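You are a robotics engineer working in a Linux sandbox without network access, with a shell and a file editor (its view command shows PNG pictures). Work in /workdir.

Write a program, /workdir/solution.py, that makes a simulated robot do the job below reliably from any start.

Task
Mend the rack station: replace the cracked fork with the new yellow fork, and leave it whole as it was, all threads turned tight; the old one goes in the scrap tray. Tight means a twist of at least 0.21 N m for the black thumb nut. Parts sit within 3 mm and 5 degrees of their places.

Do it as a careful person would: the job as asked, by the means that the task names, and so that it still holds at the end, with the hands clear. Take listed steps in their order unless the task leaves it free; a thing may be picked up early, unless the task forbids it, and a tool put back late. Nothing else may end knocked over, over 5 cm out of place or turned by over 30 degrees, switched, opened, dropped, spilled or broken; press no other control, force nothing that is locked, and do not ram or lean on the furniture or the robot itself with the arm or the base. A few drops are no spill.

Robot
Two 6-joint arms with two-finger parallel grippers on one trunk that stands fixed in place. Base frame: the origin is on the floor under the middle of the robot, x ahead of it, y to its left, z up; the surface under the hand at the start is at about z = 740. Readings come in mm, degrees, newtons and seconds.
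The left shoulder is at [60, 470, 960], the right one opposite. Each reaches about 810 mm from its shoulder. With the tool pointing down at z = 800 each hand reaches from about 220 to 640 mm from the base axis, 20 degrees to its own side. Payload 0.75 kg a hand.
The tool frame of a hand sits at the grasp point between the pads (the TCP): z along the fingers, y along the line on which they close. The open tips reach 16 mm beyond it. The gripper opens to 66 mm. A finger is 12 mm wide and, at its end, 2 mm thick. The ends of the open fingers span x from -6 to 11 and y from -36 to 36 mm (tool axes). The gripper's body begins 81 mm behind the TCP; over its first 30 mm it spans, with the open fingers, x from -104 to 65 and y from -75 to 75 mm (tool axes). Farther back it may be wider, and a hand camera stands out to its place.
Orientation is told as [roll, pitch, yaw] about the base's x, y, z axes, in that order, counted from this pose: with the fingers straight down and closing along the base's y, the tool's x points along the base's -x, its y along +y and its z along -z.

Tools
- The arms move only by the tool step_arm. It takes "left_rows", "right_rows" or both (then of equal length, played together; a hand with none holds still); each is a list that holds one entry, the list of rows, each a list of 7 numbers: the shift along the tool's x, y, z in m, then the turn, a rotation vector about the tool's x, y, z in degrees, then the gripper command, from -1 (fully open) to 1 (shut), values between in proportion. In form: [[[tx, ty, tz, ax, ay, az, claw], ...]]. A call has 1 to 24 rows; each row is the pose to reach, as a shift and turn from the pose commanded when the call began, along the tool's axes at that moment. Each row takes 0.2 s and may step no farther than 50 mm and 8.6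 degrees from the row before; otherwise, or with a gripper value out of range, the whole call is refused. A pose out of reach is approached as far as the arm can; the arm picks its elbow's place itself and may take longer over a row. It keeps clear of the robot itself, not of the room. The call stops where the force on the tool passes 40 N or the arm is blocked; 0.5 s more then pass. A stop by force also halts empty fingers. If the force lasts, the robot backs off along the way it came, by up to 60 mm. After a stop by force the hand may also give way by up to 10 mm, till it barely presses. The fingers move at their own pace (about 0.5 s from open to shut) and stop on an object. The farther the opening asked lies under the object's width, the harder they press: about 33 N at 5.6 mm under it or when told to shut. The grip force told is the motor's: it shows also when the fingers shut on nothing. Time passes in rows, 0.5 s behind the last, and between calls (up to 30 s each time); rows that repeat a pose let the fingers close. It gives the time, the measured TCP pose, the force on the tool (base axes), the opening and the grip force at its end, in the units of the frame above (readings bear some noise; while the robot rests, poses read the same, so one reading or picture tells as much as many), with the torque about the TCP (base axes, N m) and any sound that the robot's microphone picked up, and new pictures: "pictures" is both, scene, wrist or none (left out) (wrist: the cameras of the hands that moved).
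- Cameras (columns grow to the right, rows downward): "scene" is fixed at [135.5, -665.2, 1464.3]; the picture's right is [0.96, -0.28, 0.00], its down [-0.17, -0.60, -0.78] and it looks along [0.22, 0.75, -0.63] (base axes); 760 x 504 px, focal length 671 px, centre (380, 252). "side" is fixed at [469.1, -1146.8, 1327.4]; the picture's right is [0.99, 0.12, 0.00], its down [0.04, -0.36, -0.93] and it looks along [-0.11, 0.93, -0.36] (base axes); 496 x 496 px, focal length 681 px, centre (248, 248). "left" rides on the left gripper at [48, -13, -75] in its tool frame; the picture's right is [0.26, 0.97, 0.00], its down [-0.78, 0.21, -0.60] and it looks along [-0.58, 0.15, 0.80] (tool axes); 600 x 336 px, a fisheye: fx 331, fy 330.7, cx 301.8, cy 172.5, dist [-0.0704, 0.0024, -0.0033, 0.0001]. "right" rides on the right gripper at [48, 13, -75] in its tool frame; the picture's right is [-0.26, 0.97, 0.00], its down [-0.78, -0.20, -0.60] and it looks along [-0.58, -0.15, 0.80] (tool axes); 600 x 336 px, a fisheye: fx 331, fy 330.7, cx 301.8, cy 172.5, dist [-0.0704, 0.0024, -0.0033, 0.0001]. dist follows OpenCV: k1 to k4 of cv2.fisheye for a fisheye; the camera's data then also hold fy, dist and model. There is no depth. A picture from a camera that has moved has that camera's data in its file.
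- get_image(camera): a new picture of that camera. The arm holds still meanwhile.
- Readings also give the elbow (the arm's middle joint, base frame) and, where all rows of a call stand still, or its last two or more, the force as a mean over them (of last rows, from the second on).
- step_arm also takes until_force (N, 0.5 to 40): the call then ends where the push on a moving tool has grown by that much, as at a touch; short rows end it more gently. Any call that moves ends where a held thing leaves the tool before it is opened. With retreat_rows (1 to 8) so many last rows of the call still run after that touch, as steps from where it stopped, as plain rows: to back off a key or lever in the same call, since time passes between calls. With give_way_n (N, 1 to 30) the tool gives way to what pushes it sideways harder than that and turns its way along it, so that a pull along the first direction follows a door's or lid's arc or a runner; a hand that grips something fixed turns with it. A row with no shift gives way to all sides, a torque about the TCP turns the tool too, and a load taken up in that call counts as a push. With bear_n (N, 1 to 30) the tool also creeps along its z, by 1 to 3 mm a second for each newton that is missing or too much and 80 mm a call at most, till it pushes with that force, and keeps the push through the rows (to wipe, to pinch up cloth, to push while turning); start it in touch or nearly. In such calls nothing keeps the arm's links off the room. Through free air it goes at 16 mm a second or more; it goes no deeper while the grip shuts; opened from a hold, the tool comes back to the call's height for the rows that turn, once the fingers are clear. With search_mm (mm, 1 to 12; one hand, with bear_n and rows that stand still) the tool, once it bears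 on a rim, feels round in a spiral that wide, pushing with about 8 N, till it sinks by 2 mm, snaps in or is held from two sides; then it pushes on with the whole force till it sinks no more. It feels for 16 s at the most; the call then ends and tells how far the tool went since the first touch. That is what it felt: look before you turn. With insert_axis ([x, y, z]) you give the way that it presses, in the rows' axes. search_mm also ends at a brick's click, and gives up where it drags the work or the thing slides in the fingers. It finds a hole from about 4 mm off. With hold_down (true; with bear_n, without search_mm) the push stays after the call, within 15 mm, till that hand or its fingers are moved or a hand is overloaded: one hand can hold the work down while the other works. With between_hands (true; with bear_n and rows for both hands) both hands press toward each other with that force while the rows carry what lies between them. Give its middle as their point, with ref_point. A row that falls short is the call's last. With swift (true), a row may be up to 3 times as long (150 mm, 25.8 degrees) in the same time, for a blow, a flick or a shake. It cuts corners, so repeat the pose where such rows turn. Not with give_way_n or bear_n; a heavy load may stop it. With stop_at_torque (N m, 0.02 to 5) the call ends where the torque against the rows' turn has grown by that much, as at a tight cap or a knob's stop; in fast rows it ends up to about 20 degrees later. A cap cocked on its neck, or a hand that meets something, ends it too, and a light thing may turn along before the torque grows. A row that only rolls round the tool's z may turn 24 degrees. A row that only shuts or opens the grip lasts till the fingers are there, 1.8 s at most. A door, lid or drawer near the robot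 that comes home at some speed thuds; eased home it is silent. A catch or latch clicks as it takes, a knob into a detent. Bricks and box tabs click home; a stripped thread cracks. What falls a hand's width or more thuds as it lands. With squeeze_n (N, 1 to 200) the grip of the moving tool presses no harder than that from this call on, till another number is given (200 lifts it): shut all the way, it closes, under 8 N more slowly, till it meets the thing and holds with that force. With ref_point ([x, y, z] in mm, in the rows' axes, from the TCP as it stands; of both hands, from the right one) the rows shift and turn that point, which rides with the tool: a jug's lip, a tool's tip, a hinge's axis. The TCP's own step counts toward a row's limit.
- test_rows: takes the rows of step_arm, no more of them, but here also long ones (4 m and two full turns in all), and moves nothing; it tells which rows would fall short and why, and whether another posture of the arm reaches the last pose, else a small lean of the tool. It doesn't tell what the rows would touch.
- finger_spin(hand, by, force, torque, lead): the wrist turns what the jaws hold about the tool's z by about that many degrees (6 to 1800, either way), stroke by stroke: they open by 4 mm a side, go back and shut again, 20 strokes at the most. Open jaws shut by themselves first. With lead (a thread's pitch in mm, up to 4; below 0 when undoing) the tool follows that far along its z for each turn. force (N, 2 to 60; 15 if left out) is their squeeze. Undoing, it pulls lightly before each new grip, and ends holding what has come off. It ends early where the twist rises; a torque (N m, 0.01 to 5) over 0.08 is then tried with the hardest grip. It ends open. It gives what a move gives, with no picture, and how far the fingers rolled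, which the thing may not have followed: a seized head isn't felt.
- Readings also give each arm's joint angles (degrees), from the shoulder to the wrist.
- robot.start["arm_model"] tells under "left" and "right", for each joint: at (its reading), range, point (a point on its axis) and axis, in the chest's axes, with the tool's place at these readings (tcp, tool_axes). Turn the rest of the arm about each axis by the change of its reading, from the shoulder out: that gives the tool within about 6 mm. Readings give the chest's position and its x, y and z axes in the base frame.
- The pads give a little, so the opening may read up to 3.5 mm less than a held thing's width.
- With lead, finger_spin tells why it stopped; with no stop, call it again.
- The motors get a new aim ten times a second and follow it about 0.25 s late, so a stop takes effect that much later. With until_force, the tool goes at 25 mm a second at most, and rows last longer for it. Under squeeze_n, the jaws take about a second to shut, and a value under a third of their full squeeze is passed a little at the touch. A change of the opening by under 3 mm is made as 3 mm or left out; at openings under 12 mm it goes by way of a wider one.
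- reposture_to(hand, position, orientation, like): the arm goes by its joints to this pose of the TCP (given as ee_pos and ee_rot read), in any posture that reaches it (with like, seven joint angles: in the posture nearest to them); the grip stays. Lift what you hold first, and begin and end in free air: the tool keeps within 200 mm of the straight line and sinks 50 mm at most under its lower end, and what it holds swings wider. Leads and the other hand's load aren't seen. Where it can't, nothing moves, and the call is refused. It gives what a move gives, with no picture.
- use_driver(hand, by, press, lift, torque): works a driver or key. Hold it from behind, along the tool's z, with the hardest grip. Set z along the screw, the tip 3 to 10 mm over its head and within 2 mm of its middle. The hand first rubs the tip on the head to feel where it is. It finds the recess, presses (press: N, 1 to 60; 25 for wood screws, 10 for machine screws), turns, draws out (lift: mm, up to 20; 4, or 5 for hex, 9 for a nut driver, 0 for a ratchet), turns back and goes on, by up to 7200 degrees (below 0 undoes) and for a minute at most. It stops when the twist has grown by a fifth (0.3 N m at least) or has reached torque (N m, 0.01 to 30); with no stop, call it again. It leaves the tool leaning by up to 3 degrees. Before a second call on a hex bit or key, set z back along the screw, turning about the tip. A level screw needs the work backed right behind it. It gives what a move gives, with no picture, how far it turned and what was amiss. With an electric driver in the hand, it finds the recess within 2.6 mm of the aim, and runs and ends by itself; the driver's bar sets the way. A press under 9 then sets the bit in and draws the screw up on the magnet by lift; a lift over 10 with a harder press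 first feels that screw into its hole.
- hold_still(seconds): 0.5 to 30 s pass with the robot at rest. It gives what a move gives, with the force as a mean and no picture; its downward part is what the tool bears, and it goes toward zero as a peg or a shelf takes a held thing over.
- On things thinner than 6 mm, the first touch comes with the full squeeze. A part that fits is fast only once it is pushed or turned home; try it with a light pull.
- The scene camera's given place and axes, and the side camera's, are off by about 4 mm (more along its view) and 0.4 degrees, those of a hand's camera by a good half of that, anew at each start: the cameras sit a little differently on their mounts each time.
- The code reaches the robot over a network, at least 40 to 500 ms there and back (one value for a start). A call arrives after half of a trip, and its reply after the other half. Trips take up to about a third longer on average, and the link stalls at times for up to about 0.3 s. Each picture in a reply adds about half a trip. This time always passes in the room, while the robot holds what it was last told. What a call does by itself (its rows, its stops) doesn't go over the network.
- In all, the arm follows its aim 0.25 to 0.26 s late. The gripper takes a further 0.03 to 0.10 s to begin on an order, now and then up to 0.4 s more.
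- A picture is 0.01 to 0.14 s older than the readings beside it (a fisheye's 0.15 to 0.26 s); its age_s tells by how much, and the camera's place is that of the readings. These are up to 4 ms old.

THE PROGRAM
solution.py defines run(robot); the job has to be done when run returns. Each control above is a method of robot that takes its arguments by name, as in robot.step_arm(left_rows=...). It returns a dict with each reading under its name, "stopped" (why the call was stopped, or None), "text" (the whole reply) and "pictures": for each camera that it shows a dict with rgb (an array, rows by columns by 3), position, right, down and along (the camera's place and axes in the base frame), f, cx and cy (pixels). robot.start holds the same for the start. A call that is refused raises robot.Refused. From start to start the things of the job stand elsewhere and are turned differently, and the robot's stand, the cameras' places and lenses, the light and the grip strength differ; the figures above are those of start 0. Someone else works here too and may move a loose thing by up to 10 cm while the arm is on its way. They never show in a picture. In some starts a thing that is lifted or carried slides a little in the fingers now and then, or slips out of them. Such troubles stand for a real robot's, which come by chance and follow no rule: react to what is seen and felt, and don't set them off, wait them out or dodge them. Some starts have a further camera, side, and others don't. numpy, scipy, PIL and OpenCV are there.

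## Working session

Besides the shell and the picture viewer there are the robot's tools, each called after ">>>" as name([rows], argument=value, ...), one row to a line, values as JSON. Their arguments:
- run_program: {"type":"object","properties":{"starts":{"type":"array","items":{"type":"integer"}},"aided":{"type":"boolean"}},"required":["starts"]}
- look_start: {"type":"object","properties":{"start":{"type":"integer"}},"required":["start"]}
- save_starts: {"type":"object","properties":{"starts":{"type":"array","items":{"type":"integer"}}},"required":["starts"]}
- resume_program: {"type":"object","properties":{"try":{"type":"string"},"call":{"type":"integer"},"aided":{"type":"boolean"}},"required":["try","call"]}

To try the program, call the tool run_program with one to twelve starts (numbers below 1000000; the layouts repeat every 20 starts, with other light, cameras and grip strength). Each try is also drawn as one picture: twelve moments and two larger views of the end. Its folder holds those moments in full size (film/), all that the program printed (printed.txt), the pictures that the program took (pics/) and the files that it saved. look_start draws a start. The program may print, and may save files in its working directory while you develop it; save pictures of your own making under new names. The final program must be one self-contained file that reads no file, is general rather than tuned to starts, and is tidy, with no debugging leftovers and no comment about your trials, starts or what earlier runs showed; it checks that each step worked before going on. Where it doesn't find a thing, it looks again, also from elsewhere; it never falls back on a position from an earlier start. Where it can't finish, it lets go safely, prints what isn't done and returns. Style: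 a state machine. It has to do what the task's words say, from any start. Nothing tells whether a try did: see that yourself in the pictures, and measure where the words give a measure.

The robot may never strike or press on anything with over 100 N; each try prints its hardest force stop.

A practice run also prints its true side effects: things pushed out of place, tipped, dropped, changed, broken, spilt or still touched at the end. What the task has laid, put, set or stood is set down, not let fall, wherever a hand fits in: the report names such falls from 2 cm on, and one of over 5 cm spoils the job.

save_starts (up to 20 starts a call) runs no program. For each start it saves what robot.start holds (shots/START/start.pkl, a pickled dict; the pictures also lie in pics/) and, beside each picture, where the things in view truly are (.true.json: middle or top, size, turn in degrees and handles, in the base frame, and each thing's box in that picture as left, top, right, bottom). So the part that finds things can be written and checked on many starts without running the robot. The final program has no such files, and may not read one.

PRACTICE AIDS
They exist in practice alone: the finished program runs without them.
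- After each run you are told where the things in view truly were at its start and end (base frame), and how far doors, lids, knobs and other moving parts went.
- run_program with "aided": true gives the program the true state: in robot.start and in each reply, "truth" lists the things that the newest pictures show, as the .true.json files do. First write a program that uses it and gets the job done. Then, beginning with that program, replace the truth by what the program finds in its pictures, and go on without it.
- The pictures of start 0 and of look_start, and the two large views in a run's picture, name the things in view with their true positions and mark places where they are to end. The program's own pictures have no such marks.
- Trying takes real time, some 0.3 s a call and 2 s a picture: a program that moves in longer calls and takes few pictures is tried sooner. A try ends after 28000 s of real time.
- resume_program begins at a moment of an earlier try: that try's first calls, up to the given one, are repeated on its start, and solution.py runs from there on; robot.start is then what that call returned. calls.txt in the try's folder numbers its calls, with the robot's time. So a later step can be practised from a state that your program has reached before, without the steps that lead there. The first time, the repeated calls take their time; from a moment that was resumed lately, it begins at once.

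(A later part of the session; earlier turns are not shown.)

View /workdir/runs/041_start42/film.png

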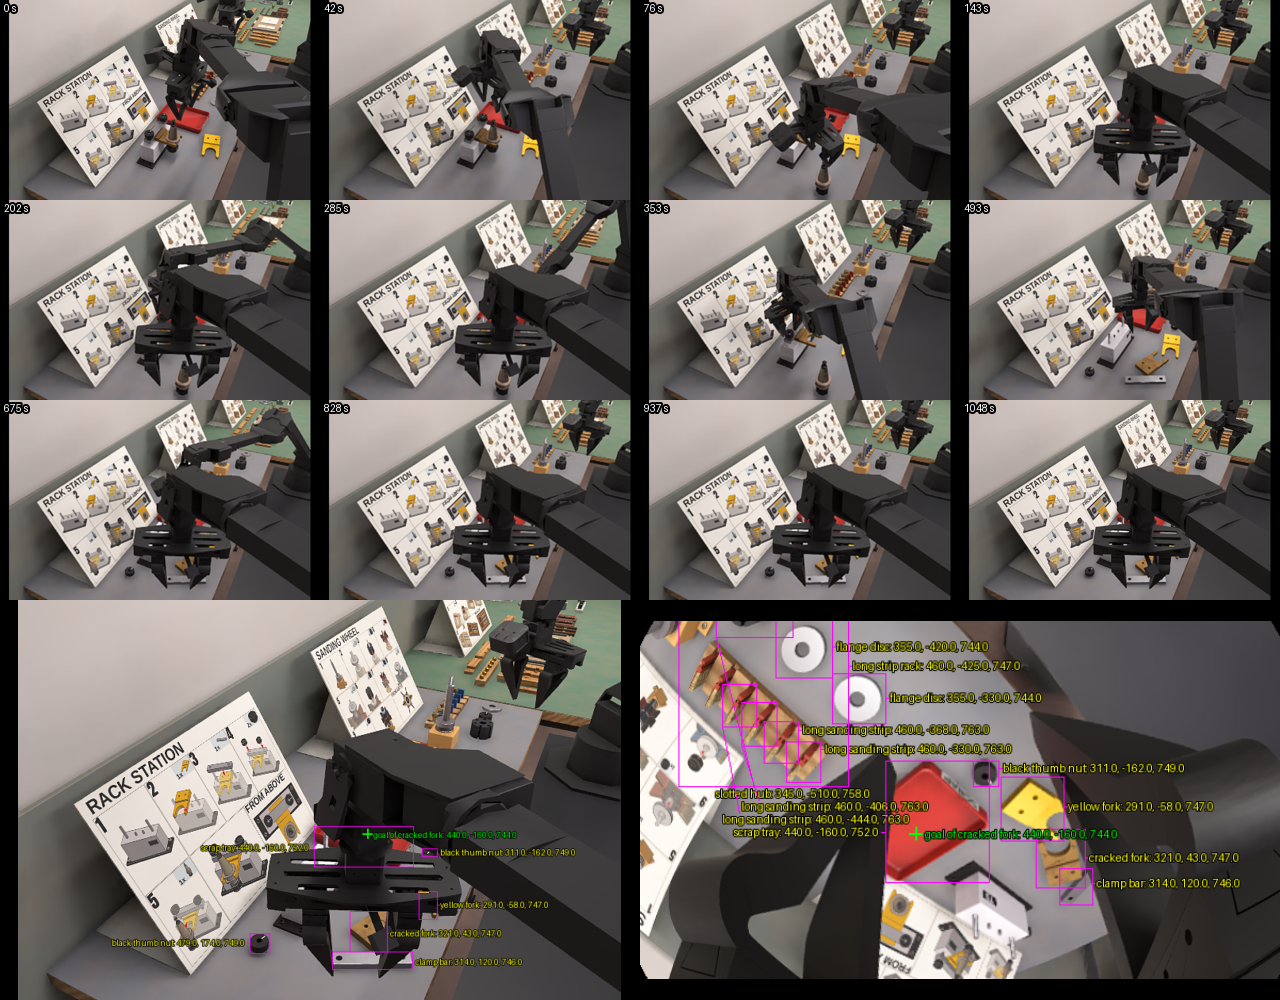

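```bash
cd /workdir && ls dev && wc -l dev/p*.py
```

```text
ba0.py
bak
base.py
base0.py
cal1.pkl
calfinger.py
calfork.py
calh2.py
calholder.py
calstation.py
dr.sh
dry.py
ev.sh
evalfind.py
evalset.py
hev.py
hev2.py
hev3.py
holder_items.pkl
hset.pkl
hset.py
kin0.py
mc.py
mk.sh
mkset.py
model0.py
mont.py
o.sh
old
opts.py
ov.py
p1_geom.py
p2_shapes.py
p3_parts.py
p4_view.py
p5_arm.py
p65_kit.py
p6_room.py
p75_find.py
p7_plan.py
p8_job.py
parmodel.py
pics.py
r.sh
rec.py
samp.py
samples.pkl
sev.pkl
sev.py
sev2.py
sev3.py
sub.py
sv.py
t.py
tr.py
vis0.py
worlds.pkl
x1.py
x2.py
xdrop.py
xdrop1.py
xh.py
    93 dev/p1_geom.py
   138 dev/p2_shapes.py
   136 dev/p3_parts.py
   278 dev/p4_view.py
   301 dev/p5_arm.py
   155 dev/p65_kit.py
   105 dev/p6_room.py
   129 dev/p75_find.py
   230 dev/p7_plan.py
   630 dev/p8_job.py
    75 dev/parmodel.py
     6 dev/pics.py
  2276 total
```

```bash
cd /workdir && cat dev/p8_job.py
```

```text
# --------------------------------------------------------------------------
# The job
# --------------------------------------------------------------------------

State = Enum("State", "SURVEY CHOOSE SEARCH APPROACH UNSCREW GRASP SET_DOWN LOWER_ON RUN_DOWN TIGHTEN SLIDE_IN INSPECT "
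                      "RECOVER RETIRE DONE")

PITCH = 1.25
STROKE_END = 160.0
GROOVE_PLAY = 2.0
GROOVE_FEELS = np.array([(0, 0), (-2, 0), (2, 0), (0, 1.5), (0, -1.5), (-3.5, 0), (3.5, 0)], float)
FIRST_GAP = 1.2
TOUCH_TWIST = 0.14
TIGHT_TWIST = 0.36
MAX_SETBACKS = 25
DEAD_END_SETBACKS = 9
WIDE_LOOK = dict(distance=260, lean=0)
NEAR_LOOK = dict(distance=180, lean=28)


def flat_doubt(shift, yaw):
    return spread(shift, shift, 0.05, 0.05, 0.05, yaw)


class Job:
    """The state machine. Each state's method does its step, checks it, and names the next state."""

    def __init__(self, robot):
        self.robot = robot
        self.arms = [Arm(robot, "left"), Arm(robot, "right")]
        self.kit = Kit()
        self.station = None
        self.ground = UNSEEN_GROUND
        self.move = None
        self.held = None
        self.setbacks = 0

    def run(self, state=State.SURVEY):
        while state is not State.DONE:
            try:
                state = getattr(self, state.name.lower())()
            except (Setback, self.robot.Refused, np.linalg.LinAlgError) as trouble:
                print(f"{state.name.lower()}: {trouble}")
                self.setbacks += DEAD_END_SETBACKS if isinstance(trouble, DeadEnd) else 1
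                state = State.DONE if state is State.RETIRE else State.RECOVER

    # Seeing.

    def things(self, *but):
        return [] if self.station is None else [(BASE, self.station)] + self.kit.things(*but)

    def relief(self):
        """The heights to keep above. A lost part may stand anywhere on the table, or where it last was."""
        lost = [part for part in self.kit.those(Place.LOST) if part.at is not None]
        floor = TABLE_Z + max((part.top + 8 for part in lost), default=0)
        return Relief(np.maximum(self.ground, np.float32(floor)), self.things() + [(part.shape, part.at) for part in lost])

    def load_of(self, arm):
        """The part in this hand, if any."""
        if self.move and self.move.arm is arm and self.move.part.place is Place.HAND:
            return self.move.part
        return None

    def look(self, arm):
        """Takes a hand's picture, checks how its load sits, and takes its bearings on the station."""
        view = arm.look()
        load = self.load_of(arm)
        if load:
            self.watch_load(arm, view, load)
            view.blockers.append((load.shape, inv(arm.mount) @ self.held))
        if self.station is not None:
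            firm = [part for part in self.kit.those(Place.SEAT) if part.tight]
            group = [(BASE, pose())] + [(part.shape, inv(self.station) @ part.at) for part in firm]
            arm.sight(view, group, self.station, others=self.kit.things(*firm), least=0.4)
        return view

    def watch_load(self, arm, view, load):
        """Follows a part that slides in the fingers; the holder may also roll between them."""
        pivot = inv(self.held) @ TIPS
        group, guess = [(load.shape, inv(pivot))], inv(arm.mount) @ TIPS
        roll = np.r_[0, 0, 0, pivot[2, :3]] * (2.0 if load.shape is HOLDER else 0.0)
        others = seen_from(arm.camera, self.things())
        still, slid = (locate(view, group, guess, turned_doubt(spread(*sigmas) + np.outer(roll, roll), guess), others)
                       for sigmas in ((0.3, 0.3, 0.3, 0.3, 0.5, 0.3), (3.5, 0.6, 3.5, 1, 6, 1)))
        fit = slid if slid.score > still.score + 0.06 else still
        if fit.score > 0.42:
            self.held = arm.mount @ fit.at @ inv(pivot)

    def confirm(self, arm, view, part, shift=6.0, least=0.5):
        """Measures anew where a part is that no hand holds. Tells whether it is there."""
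        doubt = flat_doubt(shift, 0.05 if not part.period else 3.0 if part.shape is HOLDER else shift)
        if part.place is Place.ASTRAY:
            doubt = spread(*[shift / 2] * 6)
        centring = pose(part.shape.middle)
        at, _ = arm.sight(view, [(part.shape, inv(centring))], part.at @ centring, doubt, self.things(part), least)
        if at is not None:
            part.at = at @ inv(centring)
        return at is not None

    def is_missing(self, part, sights, least=0.5):
        """Whether a part ought to show well in one of the sights, and shows in none."""
        fits = [locate(view, part.group, inv(camera) @ part.at, turned_doubt(PLACE_DOUBT, inv(camera)),
                       seen_from(camera, self.things(part))) for view, camera in sights]
        return max((fit.score for fit in fits if fit.count >= 25), default=1) < least

    def review(self, sights):
        """Gives up for lost the parts that are missing in these sights."""
        for part in self.kit.those(Place.SEAT, Place.TABLE, Place.TRAY, Place.ASTRAY):
            if self.is_missing(part, sights):
                part.place = Place.LOST

    @staticmethod
    def lose(part, what):
        part.place = Place.LOST
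        raise Setback(f"{part.name} {what}")

    def far_sights(self):
        """Pictures of the whole table from ever more places, each with its camera's pose."""
        view = View(self.robot.get_image(camera="scene")["pictures"]["scene"])
        yield view, view.told
        for shift in ((0, 0, 0), (70, -110, -30), (40, 60, -50)):
            for arm in self.arms:
                self.park(arm, shift)
                yield self.look(arm), arm.camera
                self.park(arm)

    def close_sights(self, spot, count, distance, lean):
        """Pictures of a spot from the sides that show most of it, from that distance or as near as a hand may go."""
        relief, around = self.relief(), spot + np.r_[ring(18, 0, count=8), ring(9, 6, count=4)]
        arms = sorted(self.arms, key=lambda arm: abs(arm.chain.shoulder[1] - spot[1]))
        stands = []
        for yaw in (45, -45, 100, -100, 0, 145, -145):
            for away, arm in product(distance + np.arange(0, 121, 20), arms):
                tool = hand_at(*spot, yaw, lean) @ pose(-carry(arm.mount, (0, -0.15 * away, away)))
                if relief.admits(raised(tool, -15), FULL_GAP, 10) and arm.reaches(tool, 0):
                    camera = tool @ arm.mount
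                    shown = unhidden(carry(inv(camera), around), seen_from(camera, self.things())).mean()
                    stands.append((away / 400 - shown, arm, tool))
                    break
        for _, arm, tool in sorted(stands, key=lambda stand: stand[0])[:count]:
            self.park(self.other(arm))
            self.travel(arm, tool)
            yield self.look(arm), arm.camera

    def sweep(self, spot):
        """Sights of the table: around this spot, then of all of it from afar, then piece by piece."""
        spot = np.r_[spot[:2], TABLE_Z + 20]
        yield from self.close_sights(spot, 2, **WIDE_LOOK)
        for arm in self.arms:
            self.park(arm)
        yield from islice(self.far_sights(), 3)
        pieces = carry(self.station, sheet(-160, 50, -260, 220, 20, 170))
        for piece in sorted(pieces, key=lambda piece: np.linalg.norm(piece - spot)):
            yield from self.close_sights(piece, 1, **WIDE_LOOK)

    def pick_out(self, view, camera, group, spots, yaws, others=(), tint=None):
        """The best fit of the group, upright anywhere on the spots: its pose and its score."""
        back = inv(camera)
        doubt = turned_doubt(spread(5, 5, 1.5, 0.7, 0.7, 5), back)
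        fits = [locate(view, group, back @ at, doubt, seen_from(camera, others), tries=1)
                for at in scan(view, camera, group, spots, yaws, others, tint)]
        best = max((fit for fit in fits if fit.count > 20), key=lambda fit: fit.score, default=None)
        if best is None:
            return None, 0.0
        at = camera @ best.at
        return upright(*at[:2, 3], TABLE_Z, yaw_of(at)), best.score

    def find(self, part, sights):
        """Looks for a part that stands on the table until a picture shows it well."""
        x, y = self.station[:2, 3]
        spots = grid(max(x - 280, STAND_FRONT), x + 80, y - 360, y + 340, 4)
        yaws = np.arange(0, part.period, 6 if part.shape is TRAY else 10)
        best, best_score = None, 0.52
        for view, camera in sights:
            at, score = self.pick_out(view, camera, part.group, spots, yaws, self.things(part), part.tint)
            if score > best_score:
                best, best_score = at, score
            if best_score > 0.68:
                break
        if best is None:
            raise DeadEnd(f"{part.name} is nowhere to be seen")
        part.place, part.at = Place.TABLE, part.alike(best)

    # Moving.

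    def other(self, arm):
        return self.arms[arm is self.arms[0]]

    def go(self, arm, target, **options):
        reply = arm.go(target, **options)
        load = self.load_of(arm)
        if load and abs(arm.gap - self.move.width) > 5:
            load.at = arm.tool @ self.held
            self.lose(load, "has left the hand")
        if reply["stopped"]:
            raise Setback(f"the {arm.side} arm was stopped")

    def travel(self, arm, target):
        """Goes to the target over everything in the way. A load is carried slowly, and no higher than it has to be."""
        load, target = self.load_of(arm), arm.within_reach(target)
        line = [arm.tool, *arm.course(arm.tool, target, 12.0)[:-4], target]
        heights = np.array([tool[2, 3] for tool in line])
        levels = np.full(len(line), heights.min()) if load else heights
        relief = self.relief()
        points = np.r_[HAND_BODY, finger_points(arm.gap), carry(self.held, load.cloud) if load else np.zeros((0, 3))]
        for _ in range(2):
            tools = [arm.within_reach(raised(tool, rise)) for tool, rise in zip(line, levels - heights)]
            needed = [tool[2, 3] + 14 - relief.room(carry(tool, points), 16) for tool in tools]
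            levels = np.maximum(levels, 4 * np.ceil(maximum_filter1d(needed, 3) / 4))
        levels = np.minimum(np.maximum.accumulate(levels), np.maximum.accumulate(levels[::-1])[::-1])
        bends = np.flatnonzero(np.r_[True, np.abs(np.diff(levels, 2)) > 0.5, True])
        for stop in [raised(line[k], levels[k] - heights[k]) for k in bends] + [target]:
            if np.abs(between(arm.tool, arm.within_reach(stop))).max() > 4:
                self.go(arm, stop, pace=12.0 if load else 30.0)

    def park(self, arm, shift=(0, 0, 0)):
        """Takes a hand up and out to its own side, from where its camera overlooks the table."""
        side = 1 if arm.side == "left" else -1
        x, y, z = np.array([230, 330, 1030]) + shift
        middle = (450, 0) if self.station is None else self.station[:2, 3] - (60, 0)
        self.travel(arm, hand_at(x, side * y, z, np.degrees(np.arctan2(middle[1] - side * y, middle[0] - x))))

    def draw(self, shift, steps=1):
        """Draws the held part straight out by this shift, and on while the soft arm lags far behind."""
        part, arm = self.move.part, self.move.arm
        begin, length = arm.tool, np.linalg.norm(shift)
        for share in chain(np.arange(1, steps + 1) / steps, 1 + np.array([4, 8, 12]) / length):
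            self.go(arm, pose(share * shift) @ begin, pace=4.0, free=False)
            if between(begin, arm.tool)[:3] @ unit(shift) > length - 7:
                return
        self.go(arm, begin, pace=4.0, free=False)
        self.lose(part, "does not come free")

    def way_out_of_fork(self):
        """If the hand holds the holder between a fork's prongs: the shift that takes it out."""
        part = self.move.part
        x, y, z = (inv(self.station @ part.seat) @ self.move.arm.tool @ self.held)[:3, 3]
        if part.shape is HOLDER and -50 < x < 10 and abs(y) < 12 and abs(z) < 10:
            return self.station[:3, :3] @ (-70 - x, 0, 1.5)
        return None

    def holding(self, height):
        """The tool's pose that has the held part this far above its target."""
        return raised(self.move.target, height) @ inv(self.held)

    def off_target(self):
        """The step from its target to where the held part is."""
        return between(self.move.target, self.move.arm.tool @ self.held)

    def press_down(self, rest=0.0, wiggle=0.0):
        """Lowers the held part until the hand lags behind because it stands. Gives its height there."""
        for height in rest - np.array([2.5, 5, 7.5, 10, 13]):
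            self.go(self.move.arm, self.holding(height), pace=1.2, free=False, wiggle=wiggle)
            stands = self.off_target()[2]
            if stands - height > 3 and (stands < rest + 2.5 or stands - height > 10):
                break
        return stands

    def let_go(self, place):
        """Opens the hand and draws it up clear of the part. Gives a picture from there."""
        move, part = self.move, self.move.part
        at = move.arm.tool @ self.held
        floor = move.target[2, 3] + (part.rest if place is Place.SEAT else 0)
        part.at = at if place is Place.LOST else upright(*at[:2, 3], floor, yaw_of(at))
        part.place = place
        self.withdraw()
        return self.look(move.arm)

    def withdraw(self):
        arm = self.move.arm
        arm.fingers_to(self.move.opening)
        self.go(arm, drawn_up(arm.tool, self.clear_height() + 10), pace=15.0, free=False)

    def clear_height(self):
        """How far over its grip the fingertips are clear of the part's top."""
        part = self.move.part
        return carry(part.at, part.cloud)[:, 2].max() + 26 - (part.at @ self.move.grip)[2, 3]

    # States.

    def survey(self):
        kit = self.kit
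        for arm in self.arms:
            self.park(arm)
        seated = [kit.old_fork, kit.bar, *kit.nuts, kit.holder]
        group = [(BASE, pose())] + [(part.shape, part.seat) for part in seated]
        for view, camera in self.far_sights():
            at, score = self.pick_out(view, camera, group, grid(280, 640, -300, 300, 5), range(-30, 31, 10))
            if score > 0.52:
                self.station = at
                break
        else:
            raise DeadEnd("the station is nowhere to be seen")
        for part in seated:
            part.place, part.at = Place.SEAT, self.station @ part.seat
        sights = self.far_sights()
        first = list(islice(sights, 3))
        for part in (kit.tray, kit.new_fork):
            self.find(part, chain(first, sights))
        self.ground = ground_heights(first, self.things(), self.station)
        return State.CHOOSE

    def choose(self):
        kit, self.move = self.kit, None
        if self.setbacks > MAX_SETBACKS:
            return State.RETIRE
        if self.ground is UNSEEN_GROUND:
            return State.SURVEY
        if kit.those(Place.LOST):
            return State.SEARCH
        if not kit.nut_to_turn() and not kit.need():
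            return State.INSPECT
        self.move = next_move(kit, self.arms, self.station, self.ground)
        if self.move.part.place is not Place.SEAT:
            self.move.part.at = self.move.start
        return State.APPROACH

    def search(self):
        """Finds a lost part again, wherever and however it lies, unless the first looks show that more is amiss."""
        lost = self.kit.those(Place.LOST)
        for arm in self.arms:
            self.park(arm)
        if self.kit.tray in lost:
            self.find(self.kit.tray, self.far_sights())
            return State.CHOOSE
        part, last = lost[0], lost[0].at
        sweep = self.sweep(part.middle())
        first = list(islice(sweep, 2))
        self.review(first)
        if self.kit.those(Place.LOST) != lost:
            return State.CHOOSE
        finder = Finder(part, self.kit, self.station)
        sights, tried, best, best_score = [], [], None, 0.45
        for sight in chain(first, sweep):
            sights.append(sight)
            hint = finder.hint(sights, last, tried)
            if hint is not None:
                part.at = hint
                tried.append(part.middle())
                score, at = finder.identify(hint, list(self.close_sights(part.middle(), 3, **NEAR_LOOK)))
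                if score > best_score:
                    best, best_score = at, score
                part.at = last
            if best_score > 0.62 or best is not None and len(sights) > 4 or len(tried) > 5:
                break
        if best is None:
            raise DeadEnd(f"{part.name} is nowhere to be seen")
        finder.note(best)
        return State.CHOOSE

    def approach(self):
        """Comes down over the part with open fingers, looking at each height."""
        part, arm, grip = self.move.part, self.move.arm, self.move.grip
        self.park(self.other(arm))
        clear = self.clear_height()
        self.travel(arm, drawn_up(part.at @ grip, clear + 45))
        arm.fingers_to(self.move.opening)
        for height in (clear, 0, 0):
            view = self.look(arm)
            if part.place is Place.SEAT:
                if height and self.is_missing(part, [(view, arm.camera)], 0.4):
                    self.lose(part, "is not on its seat")
            elif not self.confirm(arm, view, part, least=0.5 if height else 0.4):
                self.lose(part, "is not where it was")
            elif np.abs(between(self.move.start, part.at)).max() > 12:
                return State.CHOOSE
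            if height or arm.tool[2, 3] > (part.at @ grip)[2, 3] + 6:
                self.go(arm, drawn_up(part.at @ grip, height), pace=10.0)
        if part.shape is NUT and part.place is Place.SEAT:
            if self.move.goal is not Place.SEAT:
                return State.UNSCREW
            return State.TIGHTEN if part.run_down else State.RUN_DOWN
        if not arm.settle(arm.within_reach(part.at @ grip), 0.9, 1.2):
            raise Setback(f"the fingers don't get around {part.name}")
        return State.GRASP

    def shut_on(self):
        self.move.arm.fingers_to(0)
        if abs(self.move.arm.gap - self.move.width) > 3.5:
            self.lose(self.move.part, "is not between the fingers")

    def grasp(self):
        part, arm = self.move.part, self.move.arm
        self.shut_on()
        self.confirm(arm, self.look(arm), part, {Place.SEAT: 0.5, Place.TABLE: 1.5, Place.ASTRAY: 4.0}[part.place], 0.4)
        self.held = inv(arm.tool) @ part.at
        rise = 16 if part.place is Place.TABLE else max(part.lift + 4, 16)
        part.place, sideways = Place.HAND, self.way_out_of_fork()
        if sideways is None:
            self.draw(rise * UP)
        else:
            self.draw(sideways, 8)
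        if self.move.goal is not Place.SEAT:
            return State.SET_DOWN
        return State.SLIDE_IN if part.shape is HOLDER else State.LOWER_ON

    def nut_height(self):
        return self.move.part.at[2, 3] - TABLE_Z - NUT_SEAT

    def take_nut_anew(self, twist):
        """Opens the fingers, turns the wrist there, measures how high the nut stands and grips it."""
        nut, arm = self.move.part, self.move.arm
        if arm.claw > 0:
            arm.fingers_to(nut.opening)
        arm.roll(twist - arm.twist, rest=3)
        view = self.look(arm)
        at, _ = arm.sight(view, nut.group, nut.at, spread(0.3, 0.3, 2.5, 1, 1, 0.05), self.things(nut))
        if at is not None:
            nut.at = raised(nut.at, 0.7 * (at[2, 3] - nut.at[2, 3]))
        tool = nut.at @ self.move.grip
        if not arm.settle(tool @ rolled(yaw_of(inv(tool) @ arm.tool)), 1.3, 2.5):
            raise Setback(f"the fingers don't get around {nut.name}")
        self.shut_on()

    def turn_nut(self, angle, **options):
        """Turns the nut, clockwise above zero, by one stroke at most. Tells whether it stopped the hand."""
        nut, arm, way = self.move.part, self.move.arm, np.sign(angle)
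        if arm.claw < 1 or way * (arm.twist + angle) > STROKE_END:
            self.take_nut_anew(-way * STROKE_END)
            if way > 0 and self.nut_height() > nut.rest - 2:
                self.go(arm, raised(arm.tool, -2), free=False)
        before = arm.twist
        reply = arm.roll(way * min(abs(angle), STROKE_END - way * before), **options)
        nut.at = raised(nut.at, min(PITCH * (before - arm.twist) / 360, nut.rest - self.nut_height()))
        return bool(reply["stopped"])

    def unscrew(self):
        nut, arm = self.move.part, self.move.arm
        nut.tight = nut.run_down = False
        for _ in range(14):
            self.turn_nut(-2 * STROKE_END)
            if self.nut_height() > nut.rest - 1.5:
                begin = arm.tool
                self.go(arm, raised(begin, 10), free=False)
                if arm.tool[2, 3] > begin[2, 3] + 4:
                    self.held, nut.place = inv(begin) @ nut.at, Place.HAND
                    self.draw(16 * UP)
                    return State.SET_DOWN
                self.go(arm, begin, free=False)
        raise Setback(f"{nut.name} does not come off")

    def set_down(self):
        """Carries the held part to its spot on the table or in the tray, and lets go of it once it stands."""
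        move, tray = self.move, self.kit.tray
        part, arm = move.part, move.arm
        self.look(arm)
        for _ in range(3):
            part.at = arm.tool @ self.held
            move.target = Planner(part, self.kit, self.arms, self.station, self.ground).put_away(move, inv(self.held))
            self.travel(arm, self.holding(50 if move.goal is Place.TRAY else 30))
            view = self.look(arm)
            if move.goal is not Place.TRAY:
                break
            before = tray.at
            if not self.confirm(arm, view, tray):
                self.find(tray, chain([(view, arm.camera)], self.far_sights()))
            move.target = tray.at @ inv(before) @ move.target
            if np.abs(between(before, tray.at)).max() < 10:
                break
        self.go(arm, self.holding(14), pace=8.0)
        self.look(arm)
        self.go(arm, self.holding(6), pace=2.0)
        if not -10 < self.press_down() < 6:
            if move.goal is Place.TABLE:
                self.ground = np.maximum(self.ground, tops([(part.shape, move.target)]))
            raise Setback(f"{part.name} does not come to stand")
        if move.lay is not None:
            self.setbacks += 1
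            self.let_go(Place.LOST)
        elif not self.confirm(arm, self.let_go(move.goal), part):
            self.lose(part, "is not where it was put")
        return State.CHOOSE

    def lower_on(self):
        """Threads the part onto its pins or studs."""
        part, arm, seat = self.move.part, self.move.arm, self.move.target
        self.travel(arm, self.holding(part.lead + 24))
        self.look(arm)
        for attempt in range(12):
            self.go(arm, self.holding(part.lead + 12), pace=5.0)
            self.look(arm)
            self.go(arm, self.holding(part.lead + 4), pace=1.5)
            if np.linalg.norm(self.off_target()[:2]) > 1.5 and attempt % 3 < 2:
                continue
            self.go(arm, self.holding(part.lead - 6), pace=0.55, free=False, wiggle=0.2 + 0.02 * attempt)
            self.look(arm)
            if self.off_target()[2] < part.lead - 2.8:
                break
        else:
            raise Setback(f"{part.name} does not go on")
        if self.press_down(part.rest, wiggle=0.15) > part.rest + 3:
            raise Setback(f"{part.name} sticks on its way down")
        part.tight = part.run_down = False
        view = self.let_go(Place.SEAT)
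        part.at = raised(seat, part.rest)
        if not self.confirm(arm, view, part, 0.7):
            self.lose(part, "is not on its seat")
        part.tight = part.shape is not NUT
        return State.CHOOSE

    def run_down(self):
        """Runs a nut down to just short of the bar, which rocks on the fork if one nut bears on it alone."""
        nut = self.move.part
        second = any(other.run_down for other in self.kit.nuts)
        for _ in range(18):
            rest = self.nut_height() - (-1.5 if second else FIRST_GAP)
            if rest < 0.2:
                break
            if self.turn_nut(360 * rest / PITCH, stop_at_torque=TOUCH_TWIST):
                self.turn_nut(-130)
                if self.nut_height() < 2.5:
                    break
        else:
            raise Setback(f"{nut.name} does not run down")
        nut.run_down = True
        self.withdraw()
        return State.CHOOSE

    def tighten(self):
        """Turns a nut down on the bar, then on in small steps until two readings in a row tell that it is tight."""
        nut, arm = self.move.part, self.move.arm
        if not any(self.turn_nut(160, pace=8.0, stop_at_torque=TOUCH_TWIST) for _ in range(7)):
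            raise Setback(f"{nut.name} does not come to bear")
        for _ in range(5):
            twists = [0.0]
            while len(twists) < 14 and arm.gap > nut.width - 1.5:
                self.turn_nut(5 if twists[-1] < 0.25 else 3)
                twists.append(arm.resistance)
                if min(twists[-2:]) > TIGHT_TWIST - 0.03 and np.mean(twists[-2:]) > TIGHT_TWIST:
                    nut.tight, nut.at = True, self.station @ nut.seat
                    self.withdraw()
                    return State.CHOOSE
            self.take_nut_anew(wrap(arm.twist - 70, 180))
        raise Setback(f"{nut.name} does not get tight")

    def slide_in(self):
        """Slides the holder's groove into the fork, feeling sideways and up and down where it doesn't go."""
        part, arm, fork = self.move.part, self.move.arm, self.kit.new_fork
        seat = self.move.target = fork.at @ inv(fork.seat) @ part.seat
        groove = np.array([0, 0, GROOVE_PLAY])

        def tool(x, side=0.0, height=0.0):
            return seat @ pose(groove + (x, side, height)) @ inv(self.held)

        def where():
            return (inv(seat) @ arm.tool @ self.held)[:3, 3] - groove

        def push_home():
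            feels, wish, trim = iter(GROOVE_FEELS), np.zeros(2), np.zeros(2)
            while where()[0] < -1.5:
                before = where()[0]
                self.go(arm, tool(min(before + 11, 6), *wish + trim), pace=0.9, free=False, wiggle=0.15)
                trim = np.clip(trim + 0.6 * (wish - where()[1:]), -3, 3)
                if where()[0] < min(before + 4, -1.5):
                    wish = next(feels, None)
                    if wish is None:
                        return False
                    self.go(arm, tool(where()[0] - 4, *wish + trim), pace=1.5, free=False)
            return True

        self.travel(arm, tool(-70, 0, 10))
        self.look(arm)
        for _ in range(3):
            self.go(arm, tool(-46), pace=4.0)
            self.look(arm)
            arm.settle(tool(-38), 1.2, 1.0)
            if push_home():
                break
        else:
            raise Setback(f"{part.name} does not go into the fork")
        self.look(arm)
        self.go(arm, tool(4), pace=1.0, free=False, wiggle=0.15)
        self.press_down()
        part.tight = False
        seen = self.confirm(arm, self.let_go(Place.SEAT), part, 2.0)
        off = between(seat, part.at)
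        if not seen or np.linalg.norm(off[:2]) > 2.5 or abs(off[5]) > 4:
            self.lose(part, "is not on its seat")
        part.tight = True
        return State.CHOOSE

    def inspect(self):
        """Looks over the finished work."""
        spots = carry(self.station, (-30, 0, BAR_SEAT)), self.kit.old_fork.middle() + 10 * UP
        self.review([*self.close_sights(spots[0], 2, **WIDE_LOOK), *self.close_sights(spots[1], 1, **WIDE_LOOK)])
        if self.kit.those(Place.LOST):
            raise Setback("a part is not where it was put")
        return State.RETIRE

    def recover(self):
        """Draws the hand back from where things went wrong. What it holds is put down, to be taken anew."""
        move = self.move
        if self.setbacks > MAX_SETBACKS + 2:
            return State.RETIRE
        if move is None:
            return State.CHOOSE
        part, arm = move.part, move.arm
        part.failures += 1
        if part.place is not Place.HAND:
            arm.fingers_to(move.opening)
            self.go(arm, drawn_up(arm.tool, 50), pace=10.0, free=False)
            return State.CHOOSE
        sideways = self.way_out_of_fork()
        if sideways is not None:
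            self.go(arm, pose(sideways) @ arm.tool, pace=4.0, free=False)
        self.go(arm, raised(arm.tool, 40), pace=4.0, free=False)
        move.goal, move.target = Place.TABLE, move.start
        return State.SET_DOWN

    def retire(self):
        """Tells what is left undone, lets down what is still held, and takes the hands clear."""
        for part, goal in self.kit.undone():
            print(f"not done: {part.name} is not {'in the scrap tray' if goal is Place.TRAY else 'on its seat'}")
        for nut in self.kit.nuts:
            if not nut.tight:
                print(f"not done: {nut.name} is not tight")
        if self.move:
            part, arm = self.move.part, self.move.arm
            if part.place is Place.HAND:
                fall = self.relief().room(carry(arm.tool @ self.held, part.cloud), 0)
                arm.go(raised(arm.tool, -max(fall, 0)), pace=4.0, free=False)
                part.place, part.at = Place.LOST, arm.tool @ self.held
            arm.fingers_to(self.move.opening)
        for arm in self.arms:
            self.park(arm)
        return State.DONE


def run(robot):
    Job(robot).run()
```

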